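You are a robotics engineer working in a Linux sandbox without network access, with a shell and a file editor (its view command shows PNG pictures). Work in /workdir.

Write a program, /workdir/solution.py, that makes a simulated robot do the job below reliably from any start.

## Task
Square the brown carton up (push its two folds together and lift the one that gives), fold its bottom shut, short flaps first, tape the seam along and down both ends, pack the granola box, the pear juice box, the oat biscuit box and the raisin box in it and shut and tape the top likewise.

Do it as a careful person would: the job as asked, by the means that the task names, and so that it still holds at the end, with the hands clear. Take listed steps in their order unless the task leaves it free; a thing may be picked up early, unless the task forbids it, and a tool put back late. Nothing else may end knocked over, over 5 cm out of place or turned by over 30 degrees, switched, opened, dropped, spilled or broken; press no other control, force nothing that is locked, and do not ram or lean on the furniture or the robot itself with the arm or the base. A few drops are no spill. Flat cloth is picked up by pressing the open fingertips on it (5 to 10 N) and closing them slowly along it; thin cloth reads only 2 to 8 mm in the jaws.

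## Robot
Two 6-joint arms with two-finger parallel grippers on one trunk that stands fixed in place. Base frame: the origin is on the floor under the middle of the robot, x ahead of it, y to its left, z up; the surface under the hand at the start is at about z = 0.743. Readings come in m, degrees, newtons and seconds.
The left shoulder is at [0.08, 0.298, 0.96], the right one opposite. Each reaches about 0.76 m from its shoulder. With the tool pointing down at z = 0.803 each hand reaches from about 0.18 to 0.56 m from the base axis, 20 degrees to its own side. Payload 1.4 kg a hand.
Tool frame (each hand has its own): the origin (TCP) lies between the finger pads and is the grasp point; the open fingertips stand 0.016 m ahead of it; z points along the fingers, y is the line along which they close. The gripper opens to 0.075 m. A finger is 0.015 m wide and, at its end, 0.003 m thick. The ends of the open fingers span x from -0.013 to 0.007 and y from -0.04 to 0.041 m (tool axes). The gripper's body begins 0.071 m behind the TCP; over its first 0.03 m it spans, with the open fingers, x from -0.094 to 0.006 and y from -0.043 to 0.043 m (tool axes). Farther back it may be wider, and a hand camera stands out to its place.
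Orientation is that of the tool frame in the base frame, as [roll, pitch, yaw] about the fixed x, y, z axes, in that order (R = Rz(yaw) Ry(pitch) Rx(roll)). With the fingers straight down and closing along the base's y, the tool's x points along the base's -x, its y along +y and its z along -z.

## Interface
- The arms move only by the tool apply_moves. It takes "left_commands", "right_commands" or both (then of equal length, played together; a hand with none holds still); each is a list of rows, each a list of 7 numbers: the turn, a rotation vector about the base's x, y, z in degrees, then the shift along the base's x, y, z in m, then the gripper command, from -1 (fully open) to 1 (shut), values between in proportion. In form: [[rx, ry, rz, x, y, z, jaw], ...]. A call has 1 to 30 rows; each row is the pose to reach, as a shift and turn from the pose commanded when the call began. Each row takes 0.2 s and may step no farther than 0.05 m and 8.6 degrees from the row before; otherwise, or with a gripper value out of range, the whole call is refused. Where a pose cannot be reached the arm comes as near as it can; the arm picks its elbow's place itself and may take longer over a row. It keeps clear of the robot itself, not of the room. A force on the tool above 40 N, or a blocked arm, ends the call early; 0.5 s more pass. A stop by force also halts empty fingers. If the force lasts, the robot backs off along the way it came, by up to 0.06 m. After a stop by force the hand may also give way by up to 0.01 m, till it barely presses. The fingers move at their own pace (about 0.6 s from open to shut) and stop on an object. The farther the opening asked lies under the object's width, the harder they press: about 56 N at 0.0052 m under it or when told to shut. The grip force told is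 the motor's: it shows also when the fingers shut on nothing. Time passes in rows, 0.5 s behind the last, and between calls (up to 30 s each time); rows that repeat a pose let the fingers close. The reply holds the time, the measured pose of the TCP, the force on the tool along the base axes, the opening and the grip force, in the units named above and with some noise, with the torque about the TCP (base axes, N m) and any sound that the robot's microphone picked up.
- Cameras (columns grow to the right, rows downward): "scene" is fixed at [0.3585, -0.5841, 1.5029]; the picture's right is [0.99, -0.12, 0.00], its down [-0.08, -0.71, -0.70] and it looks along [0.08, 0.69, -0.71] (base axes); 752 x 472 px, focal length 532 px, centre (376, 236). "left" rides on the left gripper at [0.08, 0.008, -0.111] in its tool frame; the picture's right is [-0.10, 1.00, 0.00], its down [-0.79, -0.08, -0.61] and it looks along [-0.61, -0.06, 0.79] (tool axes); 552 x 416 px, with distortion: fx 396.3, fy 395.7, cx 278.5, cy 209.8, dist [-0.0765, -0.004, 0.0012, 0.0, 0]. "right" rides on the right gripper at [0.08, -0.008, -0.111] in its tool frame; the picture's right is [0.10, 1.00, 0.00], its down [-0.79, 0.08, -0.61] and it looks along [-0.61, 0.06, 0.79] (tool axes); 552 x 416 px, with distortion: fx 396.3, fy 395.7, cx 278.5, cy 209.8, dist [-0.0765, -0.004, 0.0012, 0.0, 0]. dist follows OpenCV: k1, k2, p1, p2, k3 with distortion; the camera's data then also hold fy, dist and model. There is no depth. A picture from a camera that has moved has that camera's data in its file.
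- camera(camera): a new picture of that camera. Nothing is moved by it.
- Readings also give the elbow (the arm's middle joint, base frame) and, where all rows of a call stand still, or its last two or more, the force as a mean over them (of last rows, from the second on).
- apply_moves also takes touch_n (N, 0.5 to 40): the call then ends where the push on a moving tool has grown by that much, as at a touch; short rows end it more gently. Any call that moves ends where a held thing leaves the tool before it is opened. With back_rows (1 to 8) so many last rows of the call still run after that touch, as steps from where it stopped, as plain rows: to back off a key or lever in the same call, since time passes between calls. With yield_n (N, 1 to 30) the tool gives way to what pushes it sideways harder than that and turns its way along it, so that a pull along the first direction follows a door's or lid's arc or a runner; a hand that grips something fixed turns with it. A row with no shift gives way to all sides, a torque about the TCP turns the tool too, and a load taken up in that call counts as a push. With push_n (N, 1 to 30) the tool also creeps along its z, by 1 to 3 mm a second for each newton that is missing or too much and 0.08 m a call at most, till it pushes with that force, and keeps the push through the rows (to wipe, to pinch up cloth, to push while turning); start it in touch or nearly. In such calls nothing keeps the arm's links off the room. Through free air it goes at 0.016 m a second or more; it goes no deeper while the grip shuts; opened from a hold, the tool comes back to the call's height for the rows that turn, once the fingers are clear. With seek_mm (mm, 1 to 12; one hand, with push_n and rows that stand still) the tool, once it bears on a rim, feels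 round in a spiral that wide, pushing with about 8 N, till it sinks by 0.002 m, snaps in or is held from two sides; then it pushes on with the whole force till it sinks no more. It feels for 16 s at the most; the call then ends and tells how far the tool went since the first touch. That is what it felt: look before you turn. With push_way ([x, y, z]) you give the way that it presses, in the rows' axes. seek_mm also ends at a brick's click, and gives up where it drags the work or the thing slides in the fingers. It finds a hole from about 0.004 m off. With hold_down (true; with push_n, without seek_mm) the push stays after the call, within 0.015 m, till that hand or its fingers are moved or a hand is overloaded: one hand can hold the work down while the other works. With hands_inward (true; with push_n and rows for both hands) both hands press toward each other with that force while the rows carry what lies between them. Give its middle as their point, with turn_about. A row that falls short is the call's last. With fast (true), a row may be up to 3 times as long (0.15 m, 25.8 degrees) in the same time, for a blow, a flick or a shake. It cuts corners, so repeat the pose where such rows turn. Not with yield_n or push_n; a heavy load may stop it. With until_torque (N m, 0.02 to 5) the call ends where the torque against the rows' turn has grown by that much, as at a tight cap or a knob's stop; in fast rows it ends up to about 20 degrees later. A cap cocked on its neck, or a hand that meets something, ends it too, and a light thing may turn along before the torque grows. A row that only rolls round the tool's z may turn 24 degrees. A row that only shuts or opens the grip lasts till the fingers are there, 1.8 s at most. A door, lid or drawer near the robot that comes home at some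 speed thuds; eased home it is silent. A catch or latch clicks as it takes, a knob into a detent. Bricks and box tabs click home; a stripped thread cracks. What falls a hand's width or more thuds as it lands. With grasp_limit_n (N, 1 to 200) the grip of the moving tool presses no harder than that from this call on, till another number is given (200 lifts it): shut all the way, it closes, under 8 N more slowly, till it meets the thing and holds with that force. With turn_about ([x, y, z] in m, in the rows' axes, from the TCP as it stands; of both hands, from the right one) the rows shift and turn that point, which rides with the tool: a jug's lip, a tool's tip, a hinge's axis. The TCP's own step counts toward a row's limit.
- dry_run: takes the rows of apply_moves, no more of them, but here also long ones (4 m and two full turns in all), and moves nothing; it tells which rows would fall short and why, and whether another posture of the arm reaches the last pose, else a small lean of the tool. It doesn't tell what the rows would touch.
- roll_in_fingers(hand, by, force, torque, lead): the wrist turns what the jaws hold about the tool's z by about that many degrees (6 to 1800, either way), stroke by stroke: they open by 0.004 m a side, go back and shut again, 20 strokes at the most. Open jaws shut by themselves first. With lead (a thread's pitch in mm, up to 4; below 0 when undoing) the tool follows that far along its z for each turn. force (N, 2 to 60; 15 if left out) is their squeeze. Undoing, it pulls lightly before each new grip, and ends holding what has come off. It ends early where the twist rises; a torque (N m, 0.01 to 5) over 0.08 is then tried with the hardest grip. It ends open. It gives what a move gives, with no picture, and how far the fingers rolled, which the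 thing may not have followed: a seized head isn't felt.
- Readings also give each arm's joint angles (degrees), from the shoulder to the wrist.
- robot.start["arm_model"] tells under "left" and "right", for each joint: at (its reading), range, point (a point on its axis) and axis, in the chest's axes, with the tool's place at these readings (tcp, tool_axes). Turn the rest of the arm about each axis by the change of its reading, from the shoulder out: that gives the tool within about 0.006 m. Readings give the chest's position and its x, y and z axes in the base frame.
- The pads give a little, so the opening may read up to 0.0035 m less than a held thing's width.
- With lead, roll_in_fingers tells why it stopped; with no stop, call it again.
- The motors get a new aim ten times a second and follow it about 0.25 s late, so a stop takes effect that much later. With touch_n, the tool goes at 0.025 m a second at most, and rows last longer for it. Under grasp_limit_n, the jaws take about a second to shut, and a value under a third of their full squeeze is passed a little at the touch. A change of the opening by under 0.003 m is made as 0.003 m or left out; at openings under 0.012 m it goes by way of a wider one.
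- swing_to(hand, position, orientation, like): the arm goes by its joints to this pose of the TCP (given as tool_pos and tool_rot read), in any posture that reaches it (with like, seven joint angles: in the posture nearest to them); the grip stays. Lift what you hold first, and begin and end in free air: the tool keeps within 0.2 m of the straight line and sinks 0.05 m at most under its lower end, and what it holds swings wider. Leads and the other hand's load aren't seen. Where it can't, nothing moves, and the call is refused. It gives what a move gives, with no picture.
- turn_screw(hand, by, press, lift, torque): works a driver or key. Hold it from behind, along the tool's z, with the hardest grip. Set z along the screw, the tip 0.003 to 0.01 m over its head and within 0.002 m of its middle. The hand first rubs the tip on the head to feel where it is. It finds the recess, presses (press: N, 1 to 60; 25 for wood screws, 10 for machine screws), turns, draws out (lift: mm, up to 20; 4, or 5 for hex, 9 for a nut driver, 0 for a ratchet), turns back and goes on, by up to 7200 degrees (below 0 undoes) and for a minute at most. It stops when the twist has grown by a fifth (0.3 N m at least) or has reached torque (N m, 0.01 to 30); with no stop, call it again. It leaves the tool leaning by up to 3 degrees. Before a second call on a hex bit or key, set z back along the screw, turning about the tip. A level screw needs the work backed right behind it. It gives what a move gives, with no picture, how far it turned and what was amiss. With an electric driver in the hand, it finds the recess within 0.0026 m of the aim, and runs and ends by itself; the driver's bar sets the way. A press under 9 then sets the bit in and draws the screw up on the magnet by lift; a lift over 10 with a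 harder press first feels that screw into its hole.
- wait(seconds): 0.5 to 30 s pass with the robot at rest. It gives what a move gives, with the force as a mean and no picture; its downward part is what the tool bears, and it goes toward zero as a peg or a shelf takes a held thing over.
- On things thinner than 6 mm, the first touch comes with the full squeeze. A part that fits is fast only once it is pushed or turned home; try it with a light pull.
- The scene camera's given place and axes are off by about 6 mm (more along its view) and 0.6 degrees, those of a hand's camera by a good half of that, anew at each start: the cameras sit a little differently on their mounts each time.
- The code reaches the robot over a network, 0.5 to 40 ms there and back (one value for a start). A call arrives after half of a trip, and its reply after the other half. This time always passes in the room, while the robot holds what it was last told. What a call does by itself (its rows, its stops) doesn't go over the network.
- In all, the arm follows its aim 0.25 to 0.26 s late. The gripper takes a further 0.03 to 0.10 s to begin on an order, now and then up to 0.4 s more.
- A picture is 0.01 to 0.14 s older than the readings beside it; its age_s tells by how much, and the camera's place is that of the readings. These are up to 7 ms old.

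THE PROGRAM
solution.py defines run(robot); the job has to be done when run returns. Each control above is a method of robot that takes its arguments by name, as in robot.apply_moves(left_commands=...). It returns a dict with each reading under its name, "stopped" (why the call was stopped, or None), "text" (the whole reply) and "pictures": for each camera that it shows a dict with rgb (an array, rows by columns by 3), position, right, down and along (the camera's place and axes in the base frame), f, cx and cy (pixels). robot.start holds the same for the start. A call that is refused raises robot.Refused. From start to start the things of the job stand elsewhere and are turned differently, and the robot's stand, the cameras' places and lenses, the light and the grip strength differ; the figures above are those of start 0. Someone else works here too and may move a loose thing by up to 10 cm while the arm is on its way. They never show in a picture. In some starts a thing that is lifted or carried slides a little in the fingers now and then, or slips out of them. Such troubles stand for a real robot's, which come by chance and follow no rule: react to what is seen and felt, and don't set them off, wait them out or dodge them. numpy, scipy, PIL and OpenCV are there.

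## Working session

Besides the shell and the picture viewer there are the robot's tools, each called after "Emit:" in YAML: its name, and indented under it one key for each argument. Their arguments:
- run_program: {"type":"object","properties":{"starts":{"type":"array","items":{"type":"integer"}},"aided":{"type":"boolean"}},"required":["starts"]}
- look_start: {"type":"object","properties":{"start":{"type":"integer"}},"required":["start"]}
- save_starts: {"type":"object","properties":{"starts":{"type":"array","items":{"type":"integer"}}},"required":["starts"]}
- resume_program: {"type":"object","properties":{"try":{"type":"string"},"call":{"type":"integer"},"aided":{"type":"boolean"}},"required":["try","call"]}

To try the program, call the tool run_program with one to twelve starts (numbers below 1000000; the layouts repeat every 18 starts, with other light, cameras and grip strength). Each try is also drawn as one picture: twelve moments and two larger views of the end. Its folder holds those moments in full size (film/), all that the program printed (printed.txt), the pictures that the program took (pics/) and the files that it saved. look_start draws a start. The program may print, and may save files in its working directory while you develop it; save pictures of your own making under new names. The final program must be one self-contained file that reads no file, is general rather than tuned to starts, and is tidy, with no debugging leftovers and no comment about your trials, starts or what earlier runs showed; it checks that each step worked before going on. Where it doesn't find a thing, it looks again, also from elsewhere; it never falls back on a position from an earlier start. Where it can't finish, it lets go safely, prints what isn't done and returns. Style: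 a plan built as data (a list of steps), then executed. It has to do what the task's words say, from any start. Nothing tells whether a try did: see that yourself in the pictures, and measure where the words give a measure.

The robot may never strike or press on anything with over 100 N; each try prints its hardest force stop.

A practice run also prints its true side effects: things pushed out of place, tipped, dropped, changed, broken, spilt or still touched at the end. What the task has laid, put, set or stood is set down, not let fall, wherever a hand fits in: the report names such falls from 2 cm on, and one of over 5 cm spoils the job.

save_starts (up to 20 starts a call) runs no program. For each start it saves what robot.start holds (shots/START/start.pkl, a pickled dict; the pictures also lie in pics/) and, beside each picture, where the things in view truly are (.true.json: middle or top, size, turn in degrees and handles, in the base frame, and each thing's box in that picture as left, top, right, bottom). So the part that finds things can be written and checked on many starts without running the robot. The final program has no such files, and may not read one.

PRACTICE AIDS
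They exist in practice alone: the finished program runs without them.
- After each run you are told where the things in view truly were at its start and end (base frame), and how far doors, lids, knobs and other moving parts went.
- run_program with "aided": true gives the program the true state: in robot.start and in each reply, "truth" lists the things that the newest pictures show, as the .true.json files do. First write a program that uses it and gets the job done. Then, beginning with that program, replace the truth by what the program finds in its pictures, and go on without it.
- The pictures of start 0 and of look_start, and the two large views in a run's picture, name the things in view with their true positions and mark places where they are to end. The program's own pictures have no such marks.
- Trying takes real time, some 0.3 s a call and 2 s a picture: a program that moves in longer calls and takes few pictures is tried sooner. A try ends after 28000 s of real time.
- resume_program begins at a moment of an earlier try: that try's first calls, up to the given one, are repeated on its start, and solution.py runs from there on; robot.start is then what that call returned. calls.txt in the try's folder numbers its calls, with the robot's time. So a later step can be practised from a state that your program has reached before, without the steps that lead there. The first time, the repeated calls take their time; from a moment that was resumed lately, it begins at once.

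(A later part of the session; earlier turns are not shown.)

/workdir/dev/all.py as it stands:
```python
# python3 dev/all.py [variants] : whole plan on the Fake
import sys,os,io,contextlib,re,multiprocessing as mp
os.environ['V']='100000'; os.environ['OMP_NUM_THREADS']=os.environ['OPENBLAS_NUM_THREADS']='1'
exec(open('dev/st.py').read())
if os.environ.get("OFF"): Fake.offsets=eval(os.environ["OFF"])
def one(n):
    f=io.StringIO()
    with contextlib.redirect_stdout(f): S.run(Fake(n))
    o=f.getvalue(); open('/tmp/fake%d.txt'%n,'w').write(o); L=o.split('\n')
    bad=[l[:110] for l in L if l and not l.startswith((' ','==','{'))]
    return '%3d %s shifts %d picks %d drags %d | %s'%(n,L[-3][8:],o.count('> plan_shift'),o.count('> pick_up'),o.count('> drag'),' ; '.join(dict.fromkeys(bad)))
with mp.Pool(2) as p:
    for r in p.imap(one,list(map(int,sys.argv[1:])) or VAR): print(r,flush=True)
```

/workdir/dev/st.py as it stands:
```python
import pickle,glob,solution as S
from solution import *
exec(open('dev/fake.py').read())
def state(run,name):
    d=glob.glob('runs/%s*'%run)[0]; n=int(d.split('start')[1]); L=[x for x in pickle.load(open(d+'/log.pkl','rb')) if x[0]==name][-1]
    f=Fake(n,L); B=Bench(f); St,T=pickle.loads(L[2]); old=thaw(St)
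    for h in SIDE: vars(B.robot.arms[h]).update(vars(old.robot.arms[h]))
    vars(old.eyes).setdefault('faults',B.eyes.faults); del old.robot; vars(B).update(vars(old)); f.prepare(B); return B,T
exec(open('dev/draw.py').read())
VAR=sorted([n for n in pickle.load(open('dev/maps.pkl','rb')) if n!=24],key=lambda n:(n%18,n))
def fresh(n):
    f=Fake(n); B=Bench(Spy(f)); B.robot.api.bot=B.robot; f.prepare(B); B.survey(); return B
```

```bash
cd /workdir && cat /tmp/all.txt; ps aux | grep all.py | head; wc -l src/*.py
```

```text
agent    18397  0.0  0.0   4320  2680 ?        S    10:18   0:00 grep all.py
   118 src/a_geometry.py
   397 src/b_arm.py
   199 src/c_view.py
   276 src/d_things.py
   114 src/e_carton.py
   148 src/f_bench.py
   107 src/g_shift.py
   171 src/h_square.py
   206 src/i_fold.py
   121 src/j_handle.py
   228 src/k_tape.py
   113 src/l_boxes.py
    68 src/m_station.py
   131 src/n_pack.py
    91 src/y_plan.py
  2488 total
```

```bash
cd /workdir && cat src/y_plan.py src/j_handle.py src/l_boxes.py
```

```text
# ---------------------------------------------------------------- the plan

ATTEMPTS = 8


def back_off(bench, hand):
    """Draw a hand out of whatever it is at, always toward more room."""
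    robot = bench.robot
    obstacles = bench.surroundings(*bench.held) + (bench.carton.blocks(solid=False) if bench.carton else [])
    aims = [robot.aim(hand).shifted(ZERO)]
    ways = unit(vec(*combinations((-1, 0, 1), (-1, 0, 1), (0.1, 1))))
    for _ in range(8):
        options = aims[-1].shifted(0.025 * ways)
        spare = robot.comfort(hand, [(options, obstacles, robot.arms[OTHER[hand]].q)])
        best = np.argmax(spare + 0.01 * ways @ (UP - options.R[:, 2]) - (robot.arms[hand].joints(options)[1] < 0))
        if robot.arms[hand].joints(options[best])[1] < 0:
            break
        aims.append(options[best])
        if spare[best] > 0.055:
            break
    robot.relax(hand)
    robot.move(step=0.012, **{hand: aims})


def recover(bench):
    """After a mishap: draw back, put down what is still held, and find what has moved."""
    for hand, arm in bench.robot.arms.items():
        if not arm.weight and 0.001 < bench.robot.opening(hand) < 0.045:
            bench.robot.grip(**{hand: bench.robot.opening(hand) + 0.03})
        back_off(bench, hand)
    for name, (hand, grasp) in list(bench.held.items()):
        if sits_in_jaws(bench, hand, name):
            put_down(bench, hand, grasp, bench.things[name])
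        else:
            let_go(bench, name)
            bench.search(name)
    if bench.carton:
        unsure = [name for name, angle in bench.carton.flaps.items() if angle < 75 and not bench.carton.tip]
        bench.look(guesses=[bench.carton, bench.carton.sprung()], flaps=unsure)


def look_round(bench):
    bench.survey()


def clear_hands(bench):
    bench.robot.travel(bench.obstacles(), FULL_OPENING, **{hand: bench.resting(hand) for hand in SIDE})


PLAN = [('look the table over', look_round),
        ('square the carton up', square_up),
        ('stand it up, bottom uppermost', stand_up),
        ('fold the short bottom flaps', fold_short_flaps),
        ('fold the long bottom flaps', fold_long_flaps),
        ('tape the bottom', tape_seam),
        ('turn the carton over', turn_over),
        *(('pack a box', pack_a_box) for _ in BOXES),
        ('fold the short top flaps', fold_short_flaps),
        ('fold the long top flaps', fold_long_flaps),
        ('tape the top', tape_seam),
        ('put the tape gun back', put_gun_back),
        ('draw the hands clear', clear_hands)]


def works(bench, what, action):
    try:
        action(bench)
    except (Failed, ValueError, bench.robot.api.Refused) as mishap:
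        print(f'{what}: {mishap}')
        return False
    return True


def carry_out(bench, what, action):
    for _ in range(ATTEMPTS):
        if works(bench, what, action):
            return True
        if not any(works(bench, 'recover', recover) for _ in range(3)):
            break
    return False


def run(robot):
    bench = Bench(robot)
    for i, step in enumerate(PLAN):
        if not carry_out(bench, *step):
            works(bench, *PLAN[-1])
            print('Not done:', '; '.join(what for what, _ in PLAN[i:-1]))
            return


# ---------------------------------------------------------------- picking things up and putting them down

@dataclass
class Grasp:
    """The tool's pose in the frame of the thing that it holds."""
    p: np.ndarray
    R: np.ndarray

    def __getitem__(self, index):
        return Grasp(self.p[index], self.R[index])

    def on(self, place, yaw):
        return Aim(place + turned(Rz(yaw), self.p), Rz(yaw) @ self.R, point=ZERO)

    def in_tool(self, point):
        return (point - self.p) @ self.R


def jaws_for(name):
    """How wide the jaws read on a thing, how far they open for it and how hard they may press."""
    if name == GUN:
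        return HANDLE_SIZE[1], 0.06, 200
    return SIZE[name][1] - 0.003, FULL_OPENING, 12


def load_of(name, grasp):
    """A held thing's weight, its centre of mass and the balls that cover it, in the tool frame."""
    if name == GUN:
        balls = [(ROLL, 0.06, 0.015), (ROLLER + vec(-0.016, 0.01, 0), 0.034, 0.04),
                 (HANDLE - 0.04 * EX, 0.025, 0.02), (HANDLE + 0.01 * EX, 0.025, 0.02)]
        weight, middle = 3.5, vec(0.02, 0, ROLL[2])
    else:
        length, width, height = SIZE[name]
        balls = [(vec(x * (length - height), y * (width - height), height) / 2, height / 2 + 0.002, 0.025)
                 for x in (-1, 0, 1) for y in (-1, 1)]
        weight, middle = 0.8, height / 2 * UP
    return weight, grasp.in_tool(middle), [(*grasp.in_tool(centre), radius, leeway) for centre, radius, leeway in balls]


def lifted(aim):
    return aim.shifted(0.055 * UP - 0.01 * aim.R[..., 2])


def ease_of(bench, hand, thing, grasp):
    """The room to spare for taking a thing with a grasp, or for putting it down."""
    aim, obstacles = grasp.on(thing.place, thing.yaw), bench.obstacles(thing.name)
    return bench.robot.comfort(hand, [(aim, obstacles), (lifted(aim), obstacles)], jaws_for(thing.name)[1])


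def hover_over(bench, hand, aim):
    """A pose near a grasp from which the hand's camera looks down on what is to be grasped."""
    rise, back, lean = combinations((0.07, 0.1, 0.13, 0.17, 0.21), np.arange(12) * 0.03, range(-30, 51, 10))
    aims = Aim(aim.p + rise[:, None] * UP + back[:, None] * unit(aim.R[:, 0] * LEVEL), aim.R @ Ry(lean), point=ZERO)
    sight = unit(aim.p - aims.p - aims.R @ CAMERA)
    poor = norm(sight - aims.R @ vec(-0.5, 0, 0.866)) + np.maximum(sight[:, 2] + 0.75, 0)
    spare = bench.robot.comfort(hand, [(aims, bench.obstacles())], FULL_OPENING)
    merit = np.minimum(spare, ENOUGH) + 10 * np.minimum(spare, 0.008)
    return aims[np.argmax(merit - 0.03 * poor - 0.05 * np.abs(rise - 0.1) - 0.02 * back)]


def look_at(bench, hand, name, aim=None):
    """Find a thing from close by; where it is not in sight, search for it."""
    place = bench.things[name].place
    aim = aim or Aim(place + 0.03 * UP, slant(heading(place - ARM_BASE[hand]), 60))
    poses = {OTHER[hand]: bench.resting(OTHER[hand]), hand: hover_over(bench, hand, aim)}
    bench.robot.travel(bench.obstacles(), jaws_for(name)[1], **poses)
    if not bench.spot(name, [bench.view(hand), bench.view('scene')]):
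        bench.search(name)
        bench.robot.travel(bench.obstacles(), jaws_for(name)[1], **poses)


def still_there(bench, thing):
    """Make sure that a thing which a hand is about to touch was last seen where the plan has it."""
    seen = bench.things[thing.name]
    if norm(seen.place - thing.place) > 0.024 or abs(seen.yaw - thing.yaw) > 10:
        raise Failed(f'the {thing.name} has been moved')
    return seen


def sits_in_jaws(bench, hand, name):
    return abs(bench.robot.opening(hand) - jaws_for(name)[0]) < 0.005


def let_go(bench, name, opening=None):
    hand, _ = bench.held.pop(name)
    bench.robot.arms[hand].carry()
    bench.robot.grip(**{hand: opening or jaws_for(name)[1]})


def pick_up(bench, hand, name, grasp):
    """Look at a thing closely, take it with a grasp and lift it off the table."""
    robot, thing = bench.robot, bench.things[name]
    _, opening, squeeze = jaws_for(name)
    look_at(bench, hand, name, grasp.on(thing.place, thing.yaw))
    thing = still_there(bench, thing)
    aim = grasp.on(thing.place, thing.yaw)
    robot.travel(bench.obstacles(name), **{hand: lifted(aim)})
    robot.settle(hand)
    bench.spot(name, [bench.view(hand), bench.view('scene')])
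    still_there(bench, thing)
    robot.move(step=0.005, touch=20, **{hand: aim})
    robot.grip(squeeze, **{hand: 0.0})
    if not sits_in_jaws(bench, hand, name):
        robot.grip(**{hand: opening})
        raise Failed(f'the {name} does not sit in the jaws')
    robot.arms[hand].carry(*load_of(name, grasp))
    bench.held[name] = hand, grasp
    robot.move(step=0.02, **{hand: lifted(aim)})


def put_down(bench, hand, grasp, goal):
    """Set the held thing down as `goal` and let it go."""
    robot, aim = bench.robot, grasp.on(goal.place, goal.yaw)
    robot.travel(bench.obstacles(goal.name), pace=0.7, **{hand: lifted(aim)})
    robot.settle(hand)
    robot.move(step=0.008, rest=2, **{hand: aim.shifted(-0.002 * UP)})
    bench.things[goal.name] = goal
    let_go(bench, goal.name)
    robot.move(**{hand: lifted(aim)})


# ---------------------------------------------------------------- moving the boxes on the table

BOX_LEAN, BOX_OFFSET = combinations((0, 10, 20, 25, 30, 35, 40, 45), (-0.015, 0, 0.015))


def box_grasps(name):
    """Grasps across a box's width, the fingers leaning toward its x."""
    return Grasp(vec(BOX_OFFSET, 0, max(SIZE[name][2] - 0.008, 0.021)), Ry(180 - BOX_LEAN))


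def both_ways(box):
    return [box, replace(box, yaw=box.yaw + 180)]


def ease_of_grasps(bench, box):
    return ease_of(bench, 'left', box, box_grasps(box.name))


def free_spots(bench, box, x, y, yaw):
    """How far a box would stay from all other things and from the table's edge at each of many poses."""
    along, across = combinations(np.linspace(-0.5, 0.5, 5), (-0.5, 0, 0.5))
    points = vec(x, y, bench.z + 0.01)[:, None] + turned(Rz(yaw)[..., None, :, :], vec(along, across, 0) * SIZE[box.name])
    others = bench.surroundings(box.name)[1:] + [bench.carton.footprint()]
    return np.minimum(distance_to(others, points), 3 * bench.from_edge(points)).min(axis=-1)


def drags_for(bench, box):
    """Ways to slide a box with fingertips on its top, as (goal, hand, aim); first those that leave it easiest to grasp."""
    dip, roll, swivel = combinations((30, 35, 40, 50, 60, 80, 100, 120), (-90, -70, 0, 70, 90), (-20, 0, 20))
    obstacles, steep, options = bench.obstacles(box.name), -np.abs(dip - 80), []
    for length, azimuth in zip(*combinations((0.04, 0.08, 0.12, 0.16, 0.2, 0.25), range(0, 360, 20))):
        shift = length * direction(azimuth)
        x, y, _ = (box.place + np.linspace(0, 1, 8)[:, None] * shift).T
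        gaps = free_spots(bench, box, x, y, box.yaw)
        if gaps.min() < min(0.01, gaps[0] - 0.002) or gaps[-1] < 0.01:
            continue
        goal = replace(box, place=box.place + shift)
        merit = min(max(ease_of_grasps(bench, way).max() for way in both_ways(goal)), ENOUGH) - length / 100
        for hand in SIDE:
            outward = unit((box.place - ARM_BASE[hand]) * LEVEL)
            spots = UP + np.clip((dip[:, None] - 80) / 200, -0.1, 0.2) * outward @ Rz(box.yaw)
            aims = Aim(box.at(SIZE[box.name] * spots), slant(heading(outward) + swivel, dip, roll), -UP)
            stages = [(aims.shifted(by), obstacles) for by in (0.04 * UP, -0.012 * unit(shift), shift / 2, shift)]
            spare = bench.robot.comfort(hand, stages, 0.0) - slips(aims)
            best = np.argmax(np.minimum(spare, ENOUGH) + (steep - np.abs(swivel)) / 10000)
            if spare[best] > 0.004:
                options.append((merit + min(spare[best], ENOUGH) + steep[best] / 10000, goal, hand, aims[best]))
    return [option[1:] for option in sorted(options, key=lambda option: -option[0])]


def drag(bench, goal, hand, aim, press=5):
    """Slide a thing to a goal with shut fingertips that press on its top at an aim.

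    The strokes are short and begin behind that place, so that fingertips which slip neither tip it over nor drop off it.
    """
    robot, name, origin = bench.robot, goal.name, bench.things[goal.name]
    look_at(bench, hand, name)
    thing = still_there(bench, origin)
    robot.travel(bench.obstacles(), 0.0, **{hand: aim.shifted(thing.place - origin.place + 0.04 * UP)})
    robot.settle(hand)
    for _ in range(2 + int(norm(goal.place - origin.place) / 0.02)):
        stroke = (goal.place - thing.place) * min(1, 0.03 / norm(goal.place - thing.place))
        start = aim.shifted(thing.place - origin.place - 0.4 * stroke)
        robot.move(step=0.015, rest=0, **{hand: start.shifted(0.018 * UP)})
        robot.move(step=0.004, rest=0, **{hand: [start.shifted(0.004 * UP), start.shifted(-0.002 * UP, -press * UP)]})
        robot.move(step=0.008, **{hand: start.shifted(stroke - 0.002 * UP, press * (unit(stroke) / 3 - UP))})
        robot.move(step=0.015, **{hand: start.shifted(stroke + 0.035 * UP)})
        bench.things[name] = replace(thing, place=thing.place + stroke)
        bench.spot(name, [bench.view(hand), bench.view('scene')])
        astray, thing = norm(bench.things[name].place - thing.place - stroke / 2) > 0.03, bench.things[name]
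        if astray or norm(goal.place - thing.place) < 0.009:
            break
    look_at(bench, hand, name)


def carry_for(bench, box, suits):
    """How the left hand can carry a box to a place that suits, as (the box, grasp, goal); None where it cannot."""
    ease = [ease_of_grasps(bench, way) for way in both_ways(box)]
    x, y, aside = combinations(np.arange(0.2, 0.72, 0.025), np.arange(-0.15, 0.7, 0.02), range(-60, 91, 30))
    reach = vec(x, y, 0) - ARM_BASE['left'] * LEVEL
    gaps = free_spots(bench, box, x, y, heading(reach) + aside)
    merit = (3 * np.minimum(gaps, 0.04) + np.minimum(y, 0.27) - np.maximum(np.abs(norm(reach) - 0.42), 0.08)
             - np.abs(aside) / 2000 - 0.1 * norm(vec(x, y, bench.z) - box.place))
    for i in [i for i in np.argsort(-merit) if gaps[i] > 0.02][:400 if np.max(ease) > 0.004 else 0]:
        goal = Thing(box.name, vec(x[i], y[i], bench.z), heading(reach[i]) + aside[i])
        spare = np.minimum(ease, ease_of_grasps(bench, goal) - 0.005)
        if spare.max() > 0.004 and suits(goal):
            way, best = np.unravel_index(np.argmax(np.minimum(spare, ENOUGH) - np.abs(BOX_OFFSET) / 5 - BOX_LEAN / 30000), spare.shape)
            return both_ways(box)[way], box_grasps(box.name)[best], goal
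    return None


def move_box(bench, name, suits):
    """Bring a box to where suits(box) holds, if possible within easy reach of the left hand; tells whether it is there."""
    for _ in range(4):
        box = bench.things[name]
        if carry := carry_for(bench, box, suits):
            bench.things[name], grasp, goal = carry
            pick_up(bench, 'left', name, grasp)
            put_down(bench, 'left', grasp, goal)
            return True
        drags = drags_for(bench, box)
        within_grasp = max(ease_of_grasps(bench, way).max() for way in both_ways(box)) > 0.004
        chosen = next(itertools.chain((way for way in drags[:6] if suits(way[0]) or carry_for(bench, way[0], suits)),
                                      (way for way in drags[6:] if suits(way[0])), () if within_grasp else drags), None)
        if chosen is None:
            return False
        drag(bench, *chosen)
        if suits(bench.things[name]):
            return True
    return False
```

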